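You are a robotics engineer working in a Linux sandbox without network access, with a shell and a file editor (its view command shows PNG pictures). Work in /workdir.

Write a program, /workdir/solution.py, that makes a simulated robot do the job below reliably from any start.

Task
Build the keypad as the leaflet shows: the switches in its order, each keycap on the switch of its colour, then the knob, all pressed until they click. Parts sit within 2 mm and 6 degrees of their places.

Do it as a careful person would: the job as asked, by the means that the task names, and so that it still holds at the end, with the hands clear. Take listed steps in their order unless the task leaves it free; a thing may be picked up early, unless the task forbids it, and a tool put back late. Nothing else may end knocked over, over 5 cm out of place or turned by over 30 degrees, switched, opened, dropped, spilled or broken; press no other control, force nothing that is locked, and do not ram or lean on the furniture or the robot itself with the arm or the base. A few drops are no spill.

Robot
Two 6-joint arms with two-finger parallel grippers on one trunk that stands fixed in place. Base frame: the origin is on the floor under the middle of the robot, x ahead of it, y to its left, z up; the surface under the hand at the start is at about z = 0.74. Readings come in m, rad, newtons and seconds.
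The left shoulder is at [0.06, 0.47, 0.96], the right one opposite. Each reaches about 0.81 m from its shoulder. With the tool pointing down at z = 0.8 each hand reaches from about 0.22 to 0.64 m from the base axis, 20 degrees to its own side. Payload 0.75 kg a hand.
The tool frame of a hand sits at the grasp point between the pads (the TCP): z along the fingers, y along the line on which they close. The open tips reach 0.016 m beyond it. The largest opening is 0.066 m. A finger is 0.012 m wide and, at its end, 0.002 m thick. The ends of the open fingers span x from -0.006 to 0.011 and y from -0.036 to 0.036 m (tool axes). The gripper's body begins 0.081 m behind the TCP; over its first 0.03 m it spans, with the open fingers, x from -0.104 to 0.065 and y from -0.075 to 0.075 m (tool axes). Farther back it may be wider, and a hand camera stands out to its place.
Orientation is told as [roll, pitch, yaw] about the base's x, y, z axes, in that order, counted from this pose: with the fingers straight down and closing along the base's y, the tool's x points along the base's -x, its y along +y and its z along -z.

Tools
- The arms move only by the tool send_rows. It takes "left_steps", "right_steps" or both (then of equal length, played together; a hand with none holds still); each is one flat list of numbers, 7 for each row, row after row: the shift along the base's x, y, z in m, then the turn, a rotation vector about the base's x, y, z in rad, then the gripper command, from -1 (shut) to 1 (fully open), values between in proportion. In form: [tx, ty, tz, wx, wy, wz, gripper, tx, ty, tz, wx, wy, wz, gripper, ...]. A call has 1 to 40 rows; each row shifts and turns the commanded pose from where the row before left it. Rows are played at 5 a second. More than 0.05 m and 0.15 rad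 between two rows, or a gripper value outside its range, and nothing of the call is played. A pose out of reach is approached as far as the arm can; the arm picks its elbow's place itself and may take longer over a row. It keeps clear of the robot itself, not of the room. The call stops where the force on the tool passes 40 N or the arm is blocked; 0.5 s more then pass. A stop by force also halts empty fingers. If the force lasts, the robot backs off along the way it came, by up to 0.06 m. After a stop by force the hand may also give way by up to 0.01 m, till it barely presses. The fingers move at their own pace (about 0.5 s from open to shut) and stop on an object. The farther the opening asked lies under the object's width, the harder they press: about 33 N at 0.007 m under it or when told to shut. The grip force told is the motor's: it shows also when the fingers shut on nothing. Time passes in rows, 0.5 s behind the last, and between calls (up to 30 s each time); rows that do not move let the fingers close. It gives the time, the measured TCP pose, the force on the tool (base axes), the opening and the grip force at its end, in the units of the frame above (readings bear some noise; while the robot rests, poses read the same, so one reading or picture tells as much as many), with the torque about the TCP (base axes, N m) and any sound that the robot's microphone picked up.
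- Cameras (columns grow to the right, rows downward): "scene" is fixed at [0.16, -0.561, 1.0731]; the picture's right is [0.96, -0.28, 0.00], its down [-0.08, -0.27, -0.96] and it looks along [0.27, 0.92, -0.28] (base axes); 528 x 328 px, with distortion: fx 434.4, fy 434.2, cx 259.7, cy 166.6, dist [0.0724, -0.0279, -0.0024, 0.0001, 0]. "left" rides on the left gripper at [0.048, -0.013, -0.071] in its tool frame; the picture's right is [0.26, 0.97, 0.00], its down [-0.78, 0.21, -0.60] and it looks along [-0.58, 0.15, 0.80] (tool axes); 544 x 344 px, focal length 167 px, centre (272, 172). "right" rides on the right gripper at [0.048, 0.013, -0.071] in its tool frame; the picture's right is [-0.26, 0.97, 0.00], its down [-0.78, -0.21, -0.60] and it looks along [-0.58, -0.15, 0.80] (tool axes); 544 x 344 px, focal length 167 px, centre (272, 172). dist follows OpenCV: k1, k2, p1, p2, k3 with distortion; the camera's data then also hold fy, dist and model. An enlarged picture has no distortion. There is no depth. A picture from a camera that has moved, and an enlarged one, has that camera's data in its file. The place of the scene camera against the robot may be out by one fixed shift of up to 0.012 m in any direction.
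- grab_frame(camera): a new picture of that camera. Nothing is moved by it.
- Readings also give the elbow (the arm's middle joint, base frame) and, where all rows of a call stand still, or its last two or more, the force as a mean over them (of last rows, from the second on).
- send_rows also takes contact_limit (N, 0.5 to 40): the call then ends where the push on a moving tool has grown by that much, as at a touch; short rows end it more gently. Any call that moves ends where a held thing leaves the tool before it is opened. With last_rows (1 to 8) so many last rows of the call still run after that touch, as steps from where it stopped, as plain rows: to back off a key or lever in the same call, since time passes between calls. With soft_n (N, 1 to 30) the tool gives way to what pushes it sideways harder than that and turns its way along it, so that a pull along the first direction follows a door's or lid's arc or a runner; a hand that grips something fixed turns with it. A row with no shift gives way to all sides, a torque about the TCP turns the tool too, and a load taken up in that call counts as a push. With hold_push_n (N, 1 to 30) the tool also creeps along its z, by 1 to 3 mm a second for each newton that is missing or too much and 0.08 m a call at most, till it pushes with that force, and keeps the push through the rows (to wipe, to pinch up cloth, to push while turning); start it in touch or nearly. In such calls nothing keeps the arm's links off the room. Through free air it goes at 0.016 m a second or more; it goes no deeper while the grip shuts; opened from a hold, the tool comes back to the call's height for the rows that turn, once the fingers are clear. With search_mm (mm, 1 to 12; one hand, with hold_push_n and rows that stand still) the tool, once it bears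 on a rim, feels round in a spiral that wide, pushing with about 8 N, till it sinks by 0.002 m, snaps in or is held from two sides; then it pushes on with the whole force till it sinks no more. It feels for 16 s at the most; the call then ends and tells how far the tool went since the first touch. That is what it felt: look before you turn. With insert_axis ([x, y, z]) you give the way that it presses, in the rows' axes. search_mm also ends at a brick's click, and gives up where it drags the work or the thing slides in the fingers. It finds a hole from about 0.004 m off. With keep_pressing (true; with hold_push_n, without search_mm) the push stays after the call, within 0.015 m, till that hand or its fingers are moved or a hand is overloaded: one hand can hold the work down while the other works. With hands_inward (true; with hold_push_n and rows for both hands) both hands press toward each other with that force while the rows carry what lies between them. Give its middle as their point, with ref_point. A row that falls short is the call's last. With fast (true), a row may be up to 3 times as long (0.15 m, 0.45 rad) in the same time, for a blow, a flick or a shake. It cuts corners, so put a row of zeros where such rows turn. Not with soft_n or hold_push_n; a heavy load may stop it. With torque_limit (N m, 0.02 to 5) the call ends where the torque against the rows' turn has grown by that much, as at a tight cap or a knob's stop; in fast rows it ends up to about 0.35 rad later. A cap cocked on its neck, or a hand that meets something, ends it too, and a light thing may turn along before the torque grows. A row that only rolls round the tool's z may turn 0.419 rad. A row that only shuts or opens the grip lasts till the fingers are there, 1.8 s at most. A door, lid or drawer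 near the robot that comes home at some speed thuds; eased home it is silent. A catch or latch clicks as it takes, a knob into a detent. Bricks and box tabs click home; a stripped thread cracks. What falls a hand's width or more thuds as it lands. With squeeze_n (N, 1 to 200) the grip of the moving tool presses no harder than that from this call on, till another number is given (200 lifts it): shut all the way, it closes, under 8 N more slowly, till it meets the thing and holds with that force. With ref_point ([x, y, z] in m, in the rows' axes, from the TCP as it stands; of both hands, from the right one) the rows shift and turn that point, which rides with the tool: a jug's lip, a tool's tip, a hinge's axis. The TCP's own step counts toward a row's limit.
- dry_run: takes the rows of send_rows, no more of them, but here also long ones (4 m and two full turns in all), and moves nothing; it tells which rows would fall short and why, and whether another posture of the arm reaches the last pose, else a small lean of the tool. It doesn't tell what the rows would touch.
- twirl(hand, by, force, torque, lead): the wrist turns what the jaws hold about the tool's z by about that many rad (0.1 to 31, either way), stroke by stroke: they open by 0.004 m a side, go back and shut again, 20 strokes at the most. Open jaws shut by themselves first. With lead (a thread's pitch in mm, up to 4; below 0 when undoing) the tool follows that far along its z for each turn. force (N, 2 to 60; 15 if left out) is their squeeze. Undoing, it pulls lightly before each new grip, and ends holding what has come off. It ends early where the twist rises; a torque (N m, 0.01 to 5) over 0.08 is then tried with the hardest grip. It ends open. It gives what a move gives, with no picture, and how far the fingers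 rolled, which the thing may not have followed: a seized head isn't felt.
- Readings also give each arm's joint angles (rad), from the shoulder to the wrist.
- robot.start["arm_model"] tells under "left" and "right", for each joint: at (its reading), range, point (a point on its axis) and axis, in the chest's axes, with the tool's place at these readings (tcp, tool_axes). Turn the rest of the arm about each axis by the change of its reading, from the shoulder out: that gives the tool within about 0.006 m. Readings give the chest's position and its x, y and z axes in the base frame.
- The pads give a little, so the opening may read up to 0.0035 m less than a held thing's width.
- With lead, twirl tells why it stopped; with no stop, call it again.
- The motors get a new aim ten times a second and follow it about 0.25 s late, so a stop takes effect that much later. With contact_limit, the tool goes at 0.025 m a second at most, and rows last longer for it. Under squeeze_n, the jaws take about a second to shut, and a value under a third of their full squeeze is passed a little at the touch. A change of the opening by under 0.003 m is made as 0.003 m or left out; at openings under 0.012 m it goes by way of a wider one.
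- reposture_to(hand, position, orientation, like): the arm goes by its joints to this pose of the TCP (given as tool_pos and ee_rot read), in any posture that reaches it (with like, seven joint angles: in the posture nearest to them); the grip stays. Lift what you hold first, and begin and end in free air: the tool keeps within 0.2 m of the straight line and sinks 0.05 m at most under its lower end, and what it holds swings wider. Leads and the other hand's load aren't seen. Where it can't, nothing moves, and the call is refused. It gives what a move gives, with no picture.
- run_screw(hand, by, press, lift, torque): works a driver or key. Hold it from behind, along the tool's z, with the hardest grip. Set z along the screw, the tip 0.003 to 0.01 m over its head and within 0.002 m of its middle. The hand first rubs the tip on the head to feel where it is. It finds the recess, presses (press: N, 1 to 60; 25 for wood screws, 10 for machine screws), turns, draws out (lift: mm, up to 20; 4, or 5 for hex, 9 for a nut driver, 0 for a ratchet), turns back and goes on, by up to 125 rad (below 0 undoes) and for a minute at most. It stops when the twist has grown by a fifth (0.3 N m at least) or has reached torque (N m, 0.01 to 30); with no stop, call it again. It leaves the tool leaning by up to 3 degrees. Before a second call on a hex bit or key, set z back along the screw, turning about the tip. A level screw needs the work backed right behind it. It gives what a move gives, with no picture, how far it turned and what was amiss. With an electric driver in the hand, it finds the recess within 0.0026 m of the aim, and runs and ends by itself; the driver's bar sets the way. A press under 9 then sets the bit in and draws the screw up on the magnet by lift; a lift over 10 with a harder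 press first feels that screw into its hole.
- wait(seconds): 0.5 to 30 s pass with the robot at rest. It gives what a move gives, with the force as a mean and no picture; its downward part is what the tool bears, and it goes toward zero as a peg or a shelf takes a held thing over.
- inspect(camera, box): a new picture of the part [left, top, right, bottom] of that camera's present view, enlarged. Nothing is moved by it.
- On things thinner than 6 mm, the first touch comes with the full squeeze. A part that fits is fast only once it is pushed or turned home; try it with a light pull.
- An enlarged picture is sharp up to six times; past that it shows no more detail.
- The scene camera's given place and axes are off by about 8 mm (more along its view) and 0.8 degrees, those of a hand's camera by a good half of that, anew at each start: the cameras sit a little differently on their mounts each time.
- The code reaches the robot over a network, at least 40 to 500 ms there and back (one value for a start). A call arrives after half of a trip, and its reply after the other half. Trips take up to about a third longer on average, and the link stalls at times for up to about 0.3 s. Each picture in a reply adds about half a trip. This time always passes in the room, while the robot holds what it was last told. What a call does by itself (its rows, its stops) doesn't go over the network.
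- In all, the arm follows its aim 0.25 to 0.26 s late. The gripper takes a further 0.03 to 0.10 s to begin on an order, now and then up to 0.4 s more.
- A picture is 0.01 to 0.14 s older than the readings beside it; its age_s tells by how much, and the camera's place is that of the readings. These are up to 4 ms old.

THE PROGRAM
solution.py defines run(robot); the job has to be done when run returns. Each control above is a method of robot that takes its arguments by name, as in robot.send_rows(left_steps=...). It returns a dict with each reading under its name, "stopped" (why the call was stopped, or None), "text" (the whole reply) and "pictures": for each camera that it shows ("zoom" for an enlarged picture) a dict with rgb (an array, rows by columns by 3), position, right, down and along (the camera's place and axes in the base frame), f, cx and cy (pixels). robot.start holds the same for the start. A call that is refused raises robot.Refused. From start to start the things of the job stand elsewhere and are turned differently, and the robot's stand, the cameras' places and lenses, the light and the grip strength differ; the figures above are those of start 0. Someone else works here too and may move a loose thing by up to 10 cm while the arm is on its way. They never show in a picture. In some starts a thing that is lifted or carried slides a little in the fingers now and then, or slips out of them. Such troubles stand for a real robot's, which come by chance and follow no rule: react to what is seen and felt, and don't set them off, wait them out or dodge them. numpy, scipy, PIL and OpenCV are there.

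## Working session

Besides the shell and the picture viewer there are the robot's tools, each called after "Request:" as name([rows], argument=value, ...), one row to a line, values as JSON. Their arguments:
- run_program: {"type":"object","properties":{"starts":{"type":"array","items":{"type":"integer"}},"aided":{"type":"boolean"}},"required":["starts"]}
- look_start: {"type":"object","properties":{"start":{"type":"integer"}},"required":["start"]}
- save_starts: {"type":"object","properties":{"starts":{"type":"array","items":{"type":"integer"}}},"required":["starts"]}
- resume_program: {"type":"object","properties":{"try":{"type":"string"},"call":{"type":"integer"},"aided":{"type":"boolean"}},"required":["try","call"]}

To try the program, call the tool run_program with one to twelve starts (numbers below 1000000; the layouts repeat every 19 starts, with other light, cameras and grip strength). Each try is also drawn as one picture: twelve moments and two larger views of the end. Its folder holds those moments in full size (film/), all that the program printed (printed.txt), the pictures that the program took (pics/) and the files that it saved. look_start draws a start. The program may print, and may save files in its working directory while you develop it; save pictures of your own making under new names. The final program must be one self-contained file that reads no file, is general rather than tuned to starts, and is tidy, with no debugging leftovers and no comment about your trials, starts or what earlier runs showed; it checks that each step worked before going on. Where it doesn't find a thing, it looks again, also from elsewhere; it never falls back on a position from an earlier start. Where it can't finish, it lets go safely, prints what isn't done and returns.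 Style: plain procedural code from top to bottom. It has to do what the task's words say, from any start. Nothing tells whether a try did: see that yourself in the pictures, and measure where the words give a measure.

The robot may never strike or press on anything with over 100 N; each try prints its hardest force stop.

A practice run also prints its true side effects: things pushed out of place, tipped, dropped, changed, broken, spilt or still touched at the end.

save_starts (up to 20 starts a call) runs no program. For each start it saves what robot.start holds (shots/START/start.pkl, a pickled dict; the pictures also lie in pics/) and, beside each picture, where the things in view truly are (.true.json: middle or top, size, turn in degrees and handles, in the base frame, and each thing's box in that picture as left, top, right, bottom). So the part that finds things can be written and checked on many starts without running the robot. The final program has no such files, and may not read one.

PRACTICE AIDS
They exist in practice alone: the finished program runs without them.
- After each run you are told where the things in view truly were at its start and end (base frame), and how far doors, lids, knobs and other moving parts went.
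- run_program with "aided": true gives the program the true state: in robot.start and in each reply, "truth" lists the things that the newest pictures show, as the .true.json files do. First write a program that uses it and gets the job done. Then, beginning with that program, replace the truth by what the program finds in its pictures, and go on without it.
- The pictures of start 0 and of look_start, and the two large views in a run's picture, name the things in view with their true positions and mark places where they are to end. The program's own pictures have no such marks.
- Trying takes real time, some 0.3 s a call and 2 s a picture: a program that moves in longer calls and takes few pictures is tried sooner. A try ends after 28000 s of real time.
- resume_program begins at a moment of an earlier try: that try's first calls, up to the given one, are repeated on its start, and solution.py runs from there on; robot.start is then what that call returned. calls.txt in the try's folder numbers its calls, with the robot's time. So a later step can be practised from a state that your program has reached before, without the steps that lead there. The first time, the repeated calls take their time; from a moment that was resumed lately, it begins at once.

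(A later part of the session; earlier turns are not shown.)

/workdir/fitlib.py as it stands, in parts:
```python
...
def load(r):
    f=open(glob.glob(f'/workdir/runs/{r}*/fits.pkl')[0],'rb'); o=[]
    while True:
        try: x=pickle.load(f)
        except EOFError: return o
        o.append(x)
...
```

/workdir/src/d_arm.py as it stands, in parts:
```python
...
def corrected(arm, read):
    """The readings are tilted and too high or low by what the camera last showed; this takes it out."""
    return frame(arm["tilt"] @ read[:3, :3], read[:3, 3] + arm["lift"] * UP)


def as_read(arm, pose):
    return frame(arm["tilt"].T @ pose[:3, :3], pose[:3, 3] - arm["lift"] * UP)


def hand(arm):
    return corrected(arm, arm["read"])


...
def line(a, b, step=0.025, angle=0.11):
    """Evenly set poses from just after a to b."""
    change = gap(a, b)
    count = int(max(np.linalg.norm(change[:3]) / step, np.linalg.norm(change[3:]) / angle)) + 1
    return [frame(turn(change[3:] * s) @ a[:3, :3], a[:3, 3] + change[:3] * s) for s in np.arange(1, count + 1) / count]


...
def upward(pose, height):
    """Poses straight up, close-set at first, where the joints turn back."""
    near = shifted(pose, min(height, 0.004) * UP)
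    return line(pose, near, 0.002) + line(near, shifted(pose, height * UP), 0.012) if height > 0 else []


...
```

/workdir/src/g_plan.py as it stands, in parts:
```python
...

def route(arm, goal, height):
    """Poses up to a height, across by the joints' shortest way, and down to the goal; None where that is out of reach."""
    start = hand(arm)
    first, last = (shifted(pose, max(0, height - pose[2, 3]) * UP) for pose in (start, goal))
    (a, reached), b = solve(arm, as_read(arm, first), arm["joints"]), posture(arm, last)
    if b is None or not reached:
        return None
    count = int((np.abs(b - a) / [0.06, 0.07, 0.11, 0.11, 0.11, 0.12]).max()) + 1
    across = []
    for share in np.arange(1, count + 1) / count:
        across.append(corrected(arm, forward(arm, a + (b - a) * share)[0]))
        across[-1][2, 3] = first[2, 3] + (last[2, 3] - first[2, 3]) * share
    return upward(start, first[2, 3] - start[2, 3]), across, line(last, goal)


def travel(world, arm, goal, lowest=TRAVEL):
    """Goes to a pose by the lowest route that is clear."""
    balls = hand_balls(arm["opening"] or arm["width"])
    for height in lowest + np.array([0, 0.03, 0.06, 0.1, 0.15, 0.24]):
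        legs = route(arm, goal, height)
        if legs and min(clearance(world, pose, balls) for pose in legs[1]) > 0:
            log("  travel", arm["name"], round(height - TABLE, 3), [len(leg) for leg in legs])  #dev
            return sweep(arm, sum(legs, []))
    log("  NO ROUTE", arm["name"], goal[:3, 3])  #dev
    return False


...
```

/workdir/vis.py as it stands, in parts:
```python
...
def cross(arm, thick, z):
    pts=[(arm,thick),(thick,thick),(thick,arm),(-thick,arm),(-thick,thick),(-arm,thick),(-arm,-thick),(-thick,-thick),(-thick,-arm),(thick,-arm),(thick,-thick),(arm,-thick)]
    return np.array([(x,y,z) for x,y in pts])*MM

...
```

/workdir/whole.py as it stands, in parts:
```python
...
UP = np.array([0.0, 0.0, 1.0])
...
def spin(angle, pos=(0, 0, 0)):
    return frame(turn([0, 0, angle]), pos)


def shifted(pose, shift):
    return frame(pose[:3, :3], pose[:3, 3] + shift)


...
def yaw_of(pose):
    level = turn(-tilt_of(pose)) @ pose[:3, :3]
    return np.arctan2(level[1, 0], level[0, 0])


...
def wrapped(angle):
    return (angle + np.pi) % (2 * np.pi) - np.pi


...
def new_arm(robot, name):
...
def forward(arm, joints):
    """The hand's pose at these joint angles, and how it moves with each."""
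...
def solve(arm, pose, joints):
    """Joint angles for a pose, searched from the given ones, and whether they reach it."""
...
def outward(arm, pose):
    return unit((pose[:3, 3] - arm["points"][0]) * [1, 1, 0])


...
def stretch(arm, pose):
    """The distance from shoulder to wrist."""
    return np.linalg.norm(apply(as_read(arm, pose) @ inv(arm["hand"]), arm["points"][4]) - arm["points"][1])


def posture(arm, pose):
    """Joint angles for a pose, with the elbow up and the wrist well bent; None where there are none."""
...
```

```bash
cd /workdir && cat src/h_search.py src/i_job.py; cat dev.py build.py
```

```text
# ---------------------------------------------------------------- searching the table

def park(world, arm):
    side = np.sign(arm["points"][0, 1])
    goal = spin(0, [0.26, 0.32 * side, 1.05])
    return np.linalg.norm(gap(hand(arm), goal)) < 0.06 or travel(world, arm, goal, TRAVEL if world["order"] else 1.03)


def make_room(world, arm):
    return all(park(world, other) for other in world["arms"] if other is not arm)


def visit(world, arm, point):
    """Points the fingers at a place from a little way off, leaning as far as reach and room demand."""
    out = outward(arm, frame(None, point))
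    poses = [spin(np.arctan2(out[1], out[0]) + yaw, point) @ frame(turn([0, -lean, 0])) @ frame(None, 0.15 * UP)
             for lean in (0, 0.2, 0.4, 0.6) for yaw in (0, 0.7, -0.7)]
    if not arm["held"]:
        arm["opening"] = 0.04 if arm["mount"] is arm["told mount"] else 0.066
    for pose in poses:
        if stretch(arm, pose) < 0.575 and posture(arm, pose) is not None and clearance(world, pose, hand_balls(0.066)) > 0.02:
            if not (make_room(world, arm) and travel(world, arm, pose)):
                return False
            if arm["mount"] is arm["told mount"]:
                calibrate(arm)
            return True
    log("  NO VIEW", arm["name"], point)  #dev
    return False


def scan(world, arm, zoom=1.6):
    """Takes a wide picture of what the fingers point at, and renews what is known of the table there."""
    pic = look(arm, apply(hand(arm), -0.2 * UP), zoom)
    masks = colour_masks(pic)
    view = top_view(pic, eye(arm), masks, TABLE + 0.008)
    shown = blur(view["wood"], 10) > 0.6
    world["table"] |= view["wood"]
    fresh = find_spots(view)
    world["spots"] = fresh + [(colour, place) for colour, place in world["spots"] if not shown[cell_of(place)]
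                              and not any(hue == colour and np.linalg.norm(place - new) < 0.03 for hue, new in fresh)]
    log_scan(arm, pic, view, fresh, world)  #dev
    return pic, eye(arm), masks


def read_leaflet(world, arm, guess):
    """Reads the order of the colours from the leaflet's view from above, starting at the end away from the knob."""
    pic = look(arm, apply(guess @ BOARD, PRINTED_KEYS[3]), 3)
    guesses = [(SHAPES["leaflet"], guess)]
    _, seen, quality = best_fit(arm, [pic], guesses, 0.012, [0.02] * 3 + [0.03] * 3)
    masks, order = colour_masks(pic), []
    for key in PRINTED_KEYS:
        u, v = project(pic, apply(seen @ BOARD, np.vstack([circle(3, 0), circle(6, 0)]) + key)).round().astype(int).T
        shares = {name: masks[name][v.clip(0, len(pic["rgb"]) - 1), u.clip(0, pic["rgb"].shape[1] - 1)].mean() for name in VIVID + ("white",)}
        order += [name for name, share in shares.items() if share > 0.5]
    log("  leaflet", order)  #dev
    if quality > 0.6 and len(set(order)) == 5:
        world["leaflet"], world["order"] = stand(arm, "leaflet", seen), order
        log_leaflet(world)  #dev


def look_around(world, shift):
    """Scans the table with both hands from high up, reads the leaflet if need be, and gives where the case may be."""
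    cases = []
    for arm in world["arms"]:
        side = np.sign(arm["points"][0, 1])
        if not arm["held"]:
            arm["opening"] = 0.066
        for pitch in np.array([0, 0.28, 0.56]) + 0.12 * shift:
            pose = spin(-0.3 * side, [0.27, (0.16 + 0.07 * shift) * side, 1.26]) @ frame(turn([0, -pitch, 0])) @ frame(None, -0.216 * UP)
            if make_room(world, arm) and travel(world, arm, pose, TRAVEL if world["order"] else 1.03):
                scanned = scan(world, arm, 1.3)
                cases.append(find_case(*scanned))
                if not world["order"]:
                    score, guess = find_leaflet(*scanned)
                    if score > 0.3:
                        read_leaflet(world, arm, guess)
    return [pose for score, pose in sorted(cases, key=lambda found: -found[0])[:2] if score > 0.25]


def locate_case(world, near):
    """Looks for the whole keypad from above, round a place, with the arm that is nearer to it."""
    arm = world["main"] or min(world["arms"], key=lambda arm: radius(arm, near))
    for _ in range(3):
        if not visit(world, arm, near[:3, 3]):
            return False
        score, found = find_case(*scan(world, arm))
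        if score < 0.2:
            return False
        if np.linalg.norm(gap(near, found)[:3]) < 0.03:
            shape = keypad_shape(world["seated"])
            guesses = [(shape, found @ spin(end + yaw)) for end in (0, np.pi) for yaw in (-0.03, 0.03)]
            _, seen, quality = best_fit(arm, [look(arm, found[:3, 3], 2.2)], guesses, 0.009, [0.01] * 3 + [0.04] * 3)
            if quality > 0.55:
                world["case"], world["main"] = stand(arm, "case", seen), arm
                return True
        near = found
    return False


def find_keypad(world):
    """Finds the case where it was or else anywhere, and on the first call the leaflet too."""
    if world["case"] is not None and locate_case(world, world["case"]):
        return True
    for shift in range(3):
        places = look_around(world, shift)
        if world["order"] and any(locate_case(world, place) for place in places):
            return True
    return False


def identify(arm, colour, place):
    """Tells from a close picture what lies at a spot and how. Gives the part, or None."""
    options = [("knob", 0)] if colour == "black" else [(kind, yaw) for kind in ("switch", "cap") for yaw in np.arange(5) * np.pi / 10]
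    guesses = [(SHAPES[kind], spin(yaw, [*place[:2], RESTS_AT[kind]])) for kind, yaw in options]
    index, seen, quality = best_fit(arm, [look(arm, place + 0.007 * UP, 6)], guesses, 0.005, [0.005] * 3 + [0.02, 0.02, 0.3])
    kind = options[index][0]
    if quality < 0.5 or abs((eye(arm) @ seen)[2, 3] - RESTS_AT[kind]) > 0.018:
        return None
    return {"kind": kind, "colour": colour, "pose": stand(arm, kind, seen)}


def locate(world, kind, colour, second_choice):
    """Looks at one spot of the colour after another till it finds the part. Gives the arm that saw it, and the part."""
    for shift in range(3):
        visited = []
        for _ in range(6):
            places = [place for hue, place in world["spots"] if hue == colour
                      and np.linalg.norm(place - world["case"][:3, 3]) < 0.5
                      and all(np.linalg.norm(place - other) > 0.025 for other in visited)]
            if not places:
                break
            place = min(places, key=lambda place: np.linalg.norm(place - world["case"][:3, 3]))
            arm = sorted(world["arms"], key=lambda arm: max(radius(arm, frame(None, place)), 0.58) + 0.05 * (arm is not world["main"]))[second_choice]
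            visited.append(place)
            if not visit(world, arm, place):
                continue
            scan(world, arm)
            for hue, spot in world["spots"]:
                if hue == colour and np.linalg.norm(spot - place) < 0.05:
                    visited.append(spot)
                    part = identify(arm, colour, spot)
                    if part and part["kind"] == kind and arm["mount"] is not arm["told mount"]:
                        log_part(part)  #dev
                        return arm, part
        if shift < 2:
            look_around(world, shift + 1)
    return None, None


# ---------------------------------------------------------------- handling the parts

MEETS = {"switch": 5 * MM, "cap": 2.5 * MM, "knob": 11.5 * MM}
PROUD = {"switch": 1.3 * MM, "cap": 1.3 * MM, "knob": 9 * MM}
FIRM = 35


def pick(world, arm, part, grip):
    """Takes a part off the table, looking at it twice on the way down."""
    arm["opening"] = WIDTH[part["kind"]] + SPARE
    choose_slant(arm, part["pose"])
    if not (travel(world, arm, above(arm, part["pose"] @ grip, 0.062)) and run_in(arm, part["pose"] @ grip, 0.048)
            and sight_part(arm, part, 0.012)):
        return False
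    for _ in range(3):
        if not (run_in(arm, part["pose"] @ grip, 0.018) and sight_part(arm, part, 0.003)):
            return False
        arrived = creep_to(arm, part["pose"] @ grip, (0.01, 0.005, 0))
        miss = offset(part["pose"] @ frame(None, grip[:3, 3]), hand(arm))
        log("  before grip", fmt(miss), arm["force"])  #dev
        if arrived and (np.abs(miss[:3]) < np.array([2.5, 4, 1.5]) * MM).all():
            break
        rise(arm, 0.025)
    else:
        return False
    part["in hand"] = inv(grip) @ frame(None, -miss[:3] * [1, 0, 1])
    world["spots"] = [spot for spot in world["spots"] if np.linalg.norm((spot[1] - part["pose"][:3, 3])[:2]) > 0.016]
    arm["held"] = part
    set_opening(arm, 0)
    return holding(arm) and rise(arm, 0.03) and holding(arm)


def let_go(arm):
    arm["opening"] = WIDTH[arm["held"]["kind"]] + SPARE
    arm["held"] = None
    set_opening(arm, arm["opening"])
    rise(arm, 0.028)


def set_aside(world, arm):
    """Puts the held part down on a free spot. Where the fingers are empty, it notes where to search for the part."""
    part = arm["held"]
    pose = plan_aside(world, arm, part) if holding(arm) else None
    if pose is not None:
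        goal = pose @ inv(part["in hand"])
        log("  aside", goal[:3, 3] * 1000, np.degrees(tilt_of(goal)), np.degrees(tilt_of(pose)))  #dev
        choose_slant(arm, goal)
        arm["clicked"] = False
        if travel(world, arm, above(arm, goal, 0.055)) and holding(arm) and run_in(arm, goal, 0.04):
            if run_in(arm, goal, 0.018) and holding(arm) and creep_to(arm, goal, (0.008,)):
                lower(arm, 0.02)
    elif holding(arm):
        lower(arm, hand(arm)[2, 3] - TABLE)
    world["spots"].append((part["colour"], np.append(hand(arm)[:2, 3], TABLE)))
    let_go(arm)


def meeting_pose(world, part, seat):
    """The hand's pose at which the held part comes to its seat's rim."""
    return shifted(world["case"] @ seat @ inv(part["in hand"]), MEETS[part["kind"]] * UP)


def insert(world, arm, seat):
    """Brings the held part down onto its seat and presses. Tells whether it went in."""
    part = arm["held"]
    for _ in range(3):
        goal = meeting_pose(world, part, seat)
        if not (run_in(arm, goal, 0.015) and creep_to(arm, goal, (0.01, 0.005))
                and sight_keypad(arm, world, seat, 0) and sight_held(arm)):
            return False
        goal = meeting_pose(world, part, seat)
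        miss = gap(hand(arm), above(arm, goal, hand(arm)[2, 3] - goal[2, 3]))
        log("  aim miss", fmt(miss))  #dev
        if np.linalg.norm(miss[:2]) < 1.3 * MM and np.linalg.norm(miss[3:]) < 0.025:
            break
    arm["clicked"] = False
    creep_to(arm, goal, (0,))
    log("  at rim", fmt(offset(world["case"] @ seat, hand(arm) @ part["in hand"])), arm["force"])  #dev
    lower(arm, MEETS[part["kind"]] + 0.003)
    log("  lowered", fmt(offset(world["case"] @ seat, hand(arm) @ part["in hand"])), arm["force"])  #dev
    if not holding(arm):
        return False
    press(arm, 14 if part["kind"] == "switch" else FIRM)
    depth = offset(world["case"] @ seat, hand(arm) @ part["in hand"])
    log("  INSERT", part["kind"], arm["clicked"], fmt(depth))  #dev
    return arm["clicked"] or (part["kind"] == "switch" and depth[2] < 3.3 * MM)


def bring(world, arm, place):
    """Carries the held part to the keypad and tries till it is in. Gives its seat, or None."""
    part = arm["held"]
    for _ in range(6):
        cost, seat = plan_seat(world, arm, part["kind"], place, inv(part["in hand"]))
        if not (np.isfinite(cost) and holding(arm)):
            return None
        goal = meeting_pose(world, part, seat)
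        choose_slant(arm, goal, -world["case"][:3, 0])
        if not (travel(world, arm, above(arm, goal, 0.042)) and holding(arm) and run_in(arm, goal, 0.028) and sight_held(arm)):
            continue
        if not sight_keypad(arm, world, seat, 0.008):
            if not find_keypad(world):
                return None
        elif insert(world, arm, seat):
            return seat
    return None


def push_home(world, arm, kind, seat):
    """Presses on top of a part with the shut fingertips, in the attitude that the hand has."""
    goal = frame(hand(arm)[:3, :3], apply(world["case"] @ seat, (TOP[kind] + PROUD[kind] + MM) * UP))
    set_opening(arm, 0)
    arm["clicked"] = False
    if run_in(arm, goal, 0.014) and creep_to(arm, goal, (0.007, 0)):
        lower(arm, PROUD[kind] + 0.005)
        press(arm, FIRM)
    log("  PUSH", arm["clicked"], fmt(offset(world["case"] @ seat, hand(arm))))  #dev
    rise(arm, 0.018)
    set_opening(arm, WIDTH[kind] + SPARE)


def settle(world, arm, kind, seat):
    """Checks that a part that was let go sits on its seat, and pushes it home if it has not clicked yet."""
    for _ in range(4):
        lifted = shifted(seat, (0 if arm["clicked"] else PROUD[kind]) * UP)
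        off = sight_seated(arm, world, kind, lifted) if sight_keypad(arm, world, seat, 0.004, [(kind, lifted)]) else None
        if arm["clicked"]:
            return True
        if off is None or np.linalg.norm(off[:2]) > 2.5 * MM:
            return False
        push_home(world, arm, kind, seat)
    return arm["clicked"]


def install(world, kind, colour, place):
    """Gets one part into its place. One that is too far for that is first brought nearer, by either arm."""
    second_choice = False
    for _ in range(10):
        log("LOCATE", colour, kind)  #dev
        arm, part = locate(world, kind, colour, second_choice)
        if part is None:
            return False
        picks = {lean: plan_pick(world, arm, part, lean) for lean in LEANS}
        direct = {lean: picks[lean][0] + plan_seat(world, arm, kind, place, grip_on(kind, lean))[0]
                  for lean in LEANS if abs(lean) < 0.3 and arm is world["main"] and np.isfinite(picks[lean][0])}
        at_once = np.isfinite(min(direct.values(), default=np.inf))
        lean = min(direct, key=direct.get) if at_once else min(picks, key=lambda lean: picks[lean][0])
        cost, part["pose"] = picks[lean]
        log("PICK", arm["name"], "direct" if at_once else "relay", "lean", lean, "cost", round(cost, 2), round(direct.get(lean, 0), 2), "radius", round(radius(arm, part["pose"]), 3))  #dev
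        second_choice = not np.isfinite(cost) and not second_choice
        if not np.isfinite(cost):
            continue
        picked = pick(world, arm, part, grip_on(kind, lean))
        seat = bring(world, arm, place) if picked and at_once else None
        if seat is not None:
            let_go(arm)
            if settle(world, arm, kind, seat):
                world["seated"].append((kind, seat_of(kind, place)))
                return True
        elif arm["held"]:
            log("ASIDE", picked, holding(arm))  #dev
            set_aside(world, arm)
    return False


def run(robot):
    arms = [new_arm(robot, name) for name in ("left", "right")]
    world = {"arms": arms, "main": None, "case": None, "leaflet": None, "order": None, "seated": [], "spots": [],
             "table": np.zeros(GRID.shape[:2], bool)}
    log_truth(robot.start)  #dev
    if find_keypad(world):
        steps = [(kind, colour, place) for kind in ("switch", "cap") for place, colour in enumerate(world["order"])]
        steps.append(("knob", "black", 0))
        while steps and install(world, *steps[0]):
            steps.pop(0)
            log("DONE", len(world["seated"]))  #dev
        print("Not done: " + ", ".join(f"{colour} {kind}" for kind, colour, _ in steps) if steps else "The keypad is built.")
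    else:
        print("Nothing is done: the leaflet or the case was not found.")
    for arm in sorted(arms, key=lambda arm: hand(arm)[2, 3]):
        park(world, arm)
import numpy as np, cv2, pickle, sys
np.set_printoptions(precision=2,suppress=True,linewidth=250)
__all__=['log','fmt','log_move','show','log_truth','TRUTH','dump','restore','keep','log_scan','log_leaflet','log_part']
OUT=[]; N=[0]; TRUTH={}; G={}
def g(): 
    f=sys._getframe(2); return f.f_globals
def log(*a):
    if not OUT: OUT.append(open('dev.txt','w'))
    print(*a,file=OUT[0],flush=True)
def fmt(e): return np.r_[e[:3]*1000,np.degrees(e[3:])].round(2)
def log_truth(r):
    for t in r.get('truth') or []: TRUTH[t['name']]=t
def log_move(arm,aims,r):
    S=g(); h=arm['name']; log_truth(r)
    extra=[l for l in r['text'].split('\n') if not l.startswith(('left_','right_','time','chest','left joints','right joints','stops so'))]
    log(f"      {sys._getframe(2).f_code.co_name}<{sys._getframe(3).f_code.co_name} {h[0]} t{r['time']:.1f}",'at',(S['hand'](arm)[:3,3]*1000).round(1),'lag',fmt(S['gap'](aims[-1],arm['read'])),'F',arm['force'],'w',round(arm['width']*1000,1),*(['!!',extra] if extra else []))
def overlay(S,pic,shape,pose,k=1):
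    im=cv2.resize(pic['rgb'][:,:,::-1],None,fx=k,fy=k,interpolation=cv2.INTER_CUBIC)
    for a,b in S['visible'](pic,shape,pose)[1]:
        a,b=a*.8+b*.2,a*.2+b*.8
        cv2.line(im,tuple(((a+.5)*k*16-8).astype(int)),tuple(((b+.5)*k*16-8).astype(int)),(255,0,255),1,cv2.LINE_AA,4)
    return im
def show(pics,shape,pose,name):
    S=g(); N[0]+=1
    if not OUT: log()
    log(f'     [{N[0]:03d}]')
    for i,pic in enumerate(pics): cv2.imwrite(f'{N[0]:03d}_{name}{i or ""}.jpg',overlay(S,pic,shape,pose),[cv2.IMWRITE_JPEG_QUALITY,90])
    L=sys._getframe(1).f_locals; arm=L.get('arm'); U=sys._getframe(2).f_locals
    with open('fits.pkl','ab') as f:
        pickle.dump(dict(n=N[0],name=name,pose=pose,quality=L['fits'][L['index']][1] if 'index' in L else L.get('quality'),pics=[{**{k:v for k,v in p.items() if k not in('smooth','rgb')},'png':cv2.imencode('.png',p['rgb'])[1]} for p in pics],
            arm=arm and {k:v for k,v in arm.items() if k in('read','mount','tilt','lift','width','name')},kind=U.get('kind') or (U.get('part') or {}).get('kind') or (U['options'][L['index']][0] if 'options' in U else None),colour=U.get('colour') or (U.get('part') or {}).get('colour'),guess=L.get('guesses') and S['inv'](S['eye'](arm))@L['guesses'][L['index']][1],seated=list((U.get('world') or {}).get('seated',[]))+list(U.get('extra',[]))),f)
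def keep(name,obj): pickle.dump(obj,open(name+'.pkl','wb'))
def strip(o):
    if isinstance(o,dict) and 'arms' in o:
        return {**o,'arms':[{k:v for k,v in a.items() if k!='robot'} for a in o['arms']]}
    return o
def dump(world,name='state'): pickle.dump(strip(world),open(name+'.pkl','wb'))
def restore(robot,run,name='state'):
    w=pickle.load(open(f'/workdir/runs/{run}/{name}.pkl','rb'))
    for a in w['arms']: a['robot']=robot
    return w

COL=dict(shown=(120,0,120),wood=(90,140,180),floor=(20,50,90),neutral=(128,128,128),green=(0,200,0),red=(0,0,255),blue=(255,60,0),yellow=(0,230,255),white=(255,255,255),black=(30,30,30))
def log_scan(arm,pic,view,fresh,world):
    S=g(); N[0]+=1
    log(f'  scan [{N[0]:03d}]',arm['name'],' '.join(f'{c}({p[0]*1000:.0f},{p[1]*1000:.0f})' for c,p in fresh),'| all',len(world['spots']))
    im=np.zeros(view['wood'].shape+(3,),np.uint8)
    for k,c in COL.items(): im[view[k]>0]=c
    for c,q in fresh: cv2.circle(im,S['cell_of'](q)[::-1],12,(255,0,255),1)
    cv2.imwrite(f'{N[0]:03d}_scan.jpg',np.vstack([pic['rgb'][:,:,::-1],cv2.resize(im[::-1,::-1],(544,362))]))
    with open('fits.pkl','ab') as f:
        pickle.dump(dict(n=N[0],name='scan',eye=S['eye'](arm),kind=None,case=world['case'],leaflet=world['leaflet'],seated=list(world['seated']),pics=[{**{k:v for k,v in pic.items() if k not in('smooth','rgb')},'png':cv2.imencode('.png',pic['rgb'])[1]}]),f)
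def log_leaflet(world):
    S=g(); P=world['leaflet']; log('  LEAFLET centre',S['apply'](P,[0,.0965,0])[:2]*1000,round(np.degrees(S['yaw_of'](P)),1))
def log_part(part):
    S=g(); P=part['pose']; log('  PART',part['colour'],part['kind'],P[:2,3]*1000,round(np.degrees(S['yaw_of'](P))%90))
import sys,glob,re
# usage: build.py [final | extra.py]   -> solution.py (and whole.py for offline import)
arg=sys.argv[1] if len(sys.argv)>1 else ''
s=''.join(open(f).read() for f in sorted(glob.glob('/workdir/src/*.py')))
dev=s.replace('from dev import *  #dev',"import sys; sys.path.insert(0,'/workdir')\nfrom dev import *")
open('/workdir/whole.py','w').write(dev)
if arg=='final': out=''.join(l for l in s.splitlines(True) if not l.rstrip().endswith('#dev'))
else: out=dev+(open(arg).read() if arg else '')
open('/workdir/solution.py','w').write(out.rstrip()+'\n')
```

```bash
cd /workdir && python3 build.py && wc -l solution.py
```

```text
1185 solution.py
```

Request:
run_program(starts=[0])

```text
start 0: the program ran to its end; ended at 4 s after 3 calls; force stops 0; side effects: none; picture: runs/021_start0/film.png
truly, at the start (base frame, m): keypad case middle [0.396, 0.113, 0.756], turned -94.0 degrees; green key switch middle [0.438, 0.294, 0.748], turned -66.0 degrees; green keycap middle [0.453, 0.225, 0.746], turned -94.0 degrees; red key switch middle [0.333, 0.227, 0.748], turned 85.0 degrees; red keycap middle [0.308, 0.415, 0.746], turned -62.0 degrees; white key switch middle [0.465, 0.118, 0.748], turned 155.0 degrees; white keycap middle [0.523, 0.367, 0.746], turned -74.0 degrees; blue key switch middle [0.385, 0.219, 0.748], turned 118.0 degrees; blue keycap middle [0.335, 0.294, 0.746], turned 16.0 degrees; yellow key switch middle [0.469, -0.069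, 0.748], turned -143.0 degrees; yellow keycap middle [0.285, 0.26, 0.746], turned 0.0 degrees; keypad knob middle [0.476, 0.178, 0.748], turned 121.0 degrees; keypad leaflet middle [0.711, 0.221, 0.873], turned -78.0 degrees
truly, at the end (base frame, m): keypad case middle [0.396, 0.113, 0.756], turned -94.0 degrees; green key switch middle [0.438, 0.294, 0.748], turned -66.0 degrees; green keycap middle [0.453, 0.225, 0.746], turned -94.0 degrees; red key switch middle [0.333, 0.227, 0.748], turned 85.0 degrees; red keycap middle [0.308, 0.415, 0.746], turned -62.0 degrees; white key switch middle [0.465, 0.118, 0.748], turned 155.0 degrees; white keycap middle [0.523, 0.367, 0.746], turned -74.0 degrees; blue key switch middle [0.385, 0.219, 0.748], turned 118.0 degrees; blue keycap middle [0.335, 0.294, 0.746], turned 16.0 degrees; yellow key switch middle [0.469, -0.069, 0.748], turned -143.0 degrees; yellow keycap middle [0.285, 0.26, 0.746], turned 0.0 degrees; keypad knob middle [0.476, 0.178, 0.748], turned 121.0 degrees; keypad leaflet middle [0.711, 0.221, 0.873], turned -78.0 degrees
Nothing is done: the leaflet or the case was not found.
```

```bash
cd /workdir && cat runs/021_start0/dev.txt; cat runs/021_start0/calls.txt
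```

```text
  NO ROUTE right [ 0.26 -0.32  1.05]
  NO ROUTE right [ 0.26 -0.32  1.05]
  NO ROUTE right [ 0.26 -0.32  1.05]
  travel left 0.29 [8, 7, 1]
      sweep<travel l t4.3 at [ 260.   321.4 1052.2] lag [ 2.37  0.91  2.32  0.02 -0.3  -0.09] F [ 3.33 -1.95  1.71] w 66.0
  NO ROUTE right [ 0.27 -0.16  1.04]
  NO ROUTE right [ 0.33 -0.14  1.05]
  NO ROUTE right [ 0.38 -0.13  1.08]
  NO ROUTE right [ 0.26 -0.32  1.05]
  NO ROUTE right [ 0.26 -0.32  1.05]
  NO ROUTE right [ 0.26 -0.32  1.05]
  NO ROUTE right [ 0.29 -0.22  1.05]
  NO ROUTE right [ 0.35 -0.21  1.06]
  NO ROUTE right [ 0.4  -0.19  1.09]
  NO ROUTE right [ 0.26 -0.32  1.05]
  NO ROUTE right [ 0.26 -0.32  1.05]
  NO ROUTE right [ 0.26 -0.32  1.05]
  NO ROUTE right [ 0.32 -0.28  1.05]
  NO ROUTE right [ 0.37 -0.27  1.07]
  NO ROUTE right [ 0.42 -0.25  1.11]
  NO ROUTE right [ 0.26 -0.32  1.05]
1 0.1 s grab_frame
2 0.2 s grab_frame
3 4.3 s send_rows
```

```bash
cd /workdir && cat reach.py | head -40; cat > t_plan0.py <<'E'
import pickle,numpy as np
from whole import *
class R:
    def __init__(s,n): s.start=pickle.load(open(f'shots/{n}/start.pkl','rb'))
    def grab_frame(s,camera): return s.start
r=R(0)
for name in('left','right'):
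    arm=new_arm(r,name)
    print(name,arm['zero'],arm['range'].T,np.array(arm['axes']).round(2))
    side=np.sign(arm['points'][0,1])
    goal=spin(0,[0.26,0.32*side,1.05])
    print(stretch(arm,goal),posture(arm,goal))
    joints = arm["zero"].copy()
    joints[0] += np.cross(outward(arm, arm["hand"]), outward(arm, goal)) @ arm["axes"][0]
    joints[5] += wrapped(yaw_of(goal) - yaw_of(forward(arm, joints)[0])) * arm["axes"][5][2]
    print(joints,solve(arm,goal,joints))
E
python3 t_plan0.py
```

```text
import json, numpy as np
def truth(s):
    th={}
    for cam in ['scene','left','right']:
        for t in json.load(open(f'shots/{s}/pics/000_{cam}.true.json'))['things']: th[t['name']]=t
    return th
if __name__=='__main__':
  for s in range(19):
    th=truth(s); c=th['keypad case']; a=np.radians(c['yaw']); u=np.array([np.cos(a),np.sin(a)])
    L=np.array([.06,.47]); R=np.array([.06,-.47])
    ends=[np.array(c['centre'][:2])+u*k for k in(-.052,.024,.056)]
    print(s,'case L',[round(float(np.linalg.norm(e-L)),3) for e in ends],'R',[round(float(np.linalg.norm(e-R)),3) for e in ends],'yaw',c['yaw'])
    o=[]
    for n,t in th.items():
        if 'case' in n or 'leaf' in n: continue
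        p=np.array(t['centre'][:2]); dl,dr=np.linalg.norm(p-L),np.linalg.norm(p-R)
        main=dl if s not in(13,17) else dr
        if main>0.58: o.append(f"{n[:3]+n[-3:]} L{dl:.3f} R{dr:.3f}")
    print('     ',' | '.join(o))
    P=np.array([t['centre'][:2] for n,t in th.items() if not('case' in n or 'leaf' in n)])
    D=np.linalg.norm(P[:,None]-P[None],axis=2)+np.eye(len(P))
    v=np.array([-u[1],u[0]]); q=P-c['centre'][:2]; dc=np.hypot(np.maximum(abs(q@u)-.076,0),np.maximum(abs(q@v)-.026,0))
    print('      min gap',D.min().round(3),'to case',dc.min().round(3))
left [0.28 0.1  1.69 0.   1.38 0.28] [[-3.05 -1.82  0.03 -3.05 -1.83 -3.05]
 [ 3.05  1.22  3.11  3.05  2.2   3.05]] [[ 0.    0.   -1.  ]
 [ 0.28  0.96  0.  ]
 [ 0.28  0.96  0.  ]
 [-0.94  0.27  0.21]
 [ 0.27  0.96 -0.  ]
 [ 0.02 -0.    1.  ]]
0.39664564507596584 [ 0.64 -0.35  1.91  0.    1.58  0.64]
[0.63 0.1  1.69 0.   1.38 0.63] (array([ 0.64, -0.35,  1.91,  0.  ,  1.58,  0.64]), True)
right [1.01 0.76 0.76 0.   1.64 1.  ] [[-3.05 -1.82  0.03 -3.05 -1.83 -3.05]
 [ 3.05  1.22  3.11  3.05  2.2   3.05]] [[ 0.    0.    1.  ]
 [-0.85  0.53  0.  ]
 [-0.85  0.53  0.  ]
 [ 0.53  0.85  0.05]
 [-0.85  0.53  0.  ]
 [-0.01 -0.02 -1.  ]]
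0.3966846047643455 [ 0.64 -0.35  1.91  0.    1.58  0.63]
[0.65 0.76 0.76 0.   1.64 0.65] (array([ 0.64, -0.35,  1.91,  0.  ,  1.58,  0.63]), True)
```

```bash
cd /workdir && python3 - <<'E'
import re
p='src/g_plan.py'; s=open(p).read()
old=s[s.index('def route('):s.index('def travel(')]
new='''def raised(arm, pose, height):
    """A pose lifted to a height, or as near to it as the arm reaches."""
    while pose[2, 3] < height - 0.001 and stretch(arm, shifted(pose, 0.01 * UP)) < max(0.585, stretch(arm, pose)):
        pose = shifted(pose, min(0.01, height - pose[2, 3]) * UP)
    return pose


def route(arm, goal, height):
    """Poses up to a height, across by the joints' shortest way, and down to the goal; None where that is out of reach."""
    start = hand(arm)
    first, last = raised(arm, start, height), raised(arm, goal, height)
    a, b = solve(arm, as_read(arm, first), arm["joints"])[0], posture(arm, last)
    if b is None:
        return None
    count = int((np.abs(b - a) / [0.06, 0.07, 0.11, 0.11, 0.11, 0.12]).max()) + 1
    across = []
    for share in np.arange(1, count + 1) / count:
        pose = corrected(arm, forward(arm, a + (b - a) * share)[0])
        level = first[2, 3] + (last[2, 3] - first[2, 3]) * share
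        across.append(raised(arm, shifted(pose, min(0, level - pose[2, 3]) * UP), level))
    return upward(start, first[2, 3] - start[2, 3]), across, line(last, goal)


'''
s=s.replace(old,new); open(p,'w').write(s)
E
python3 build.py
```

```text
(no output)
```

Request:
run_program(starts=[0])

```text
start 0: the program ran to its end; ended at 770 s after 672 calls; force stops 0; side effects: none; picture: runs/022_start0/film.png
truly, at the start (base frame, m): keypad case middle [0.396, 0.113, 0.756], turned -94.0 degrees; green key switch middle [0.438, 0.294, 0.748], turned -66.0 degrees; green keycap middle [0.453, 0.225, 0.746], turned -94.0 degrees; red key switch middle [0.333, 0.227, 0.748], turned 85.0 degrees; red keycap middle [0.308, 0.415, 0.746], turned -62.0 degrees; white key switch middle [0.465, 0.118, 0.748], turned 155.0 degrees; white keycap middle [0.523, 0.367, 0.746], turned -74.0 degrees; blue key switch middle [0.385, 0.219, 0.748], turned 118.0 degrees; blue keycap middle [0.335, 0.294, 0.746], turned 16.0 degrees; yellow key switch middle [0.469, -0.069, 0.748], turned -143.0 degrees; yellow keycap middle [0.285, 0.26, 0.746], turned 0.0 degrees; keypad knob middle [0.476, 0.178, 0.748], turned 121.0 degrees; keypad leaflet middle [0.711, 0.221, 0.873], turned -78.0 degrees
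truly, at the end (base frame, m): keypad case middle [0.399, 0.115, 0.756], turned -95.0 degrees; green key switch middle [0.406, 0.169, 0.762], turned -95.0 degrees; green keycap middle [0.406, 0.169, 0.772], turned 175.0 degrees; red keycap middle [0.404, 0.15, 0.772], turned -94.0 degrees; white key switch middle [0.402, 0.131, 0.762], turned 85.0 degrees; white keycap middle [0.402, 0.131, 0.772], turned -5.0 degrees; blue key switch middle [0.401, 0.112, 0.762], turned 85.0 degrees; blue keycap middle [0.401, 0.112, 0.772], turned -5.0 degrees; yellow key switch middle [0.399, 0.094, 0.762], turned 175.0 degrees; yellow keycap middle [0.399, 0.094, 0.772], turned -95.0 degrees; keypad knob middle [0.396, 0.059, 0.769], turned 114.0 degrees; speaker volume knob middle [0.625, -0.445, 0.91], turned to 0.0 degrees (shut 0.0, open 270.0)
truly, parts that move: speaker volume knob turns from 0 (shut) to 270 (open) degrees: 0 at the start, 0 to 0 on the way, 0 at the end
The keypad is built.
```

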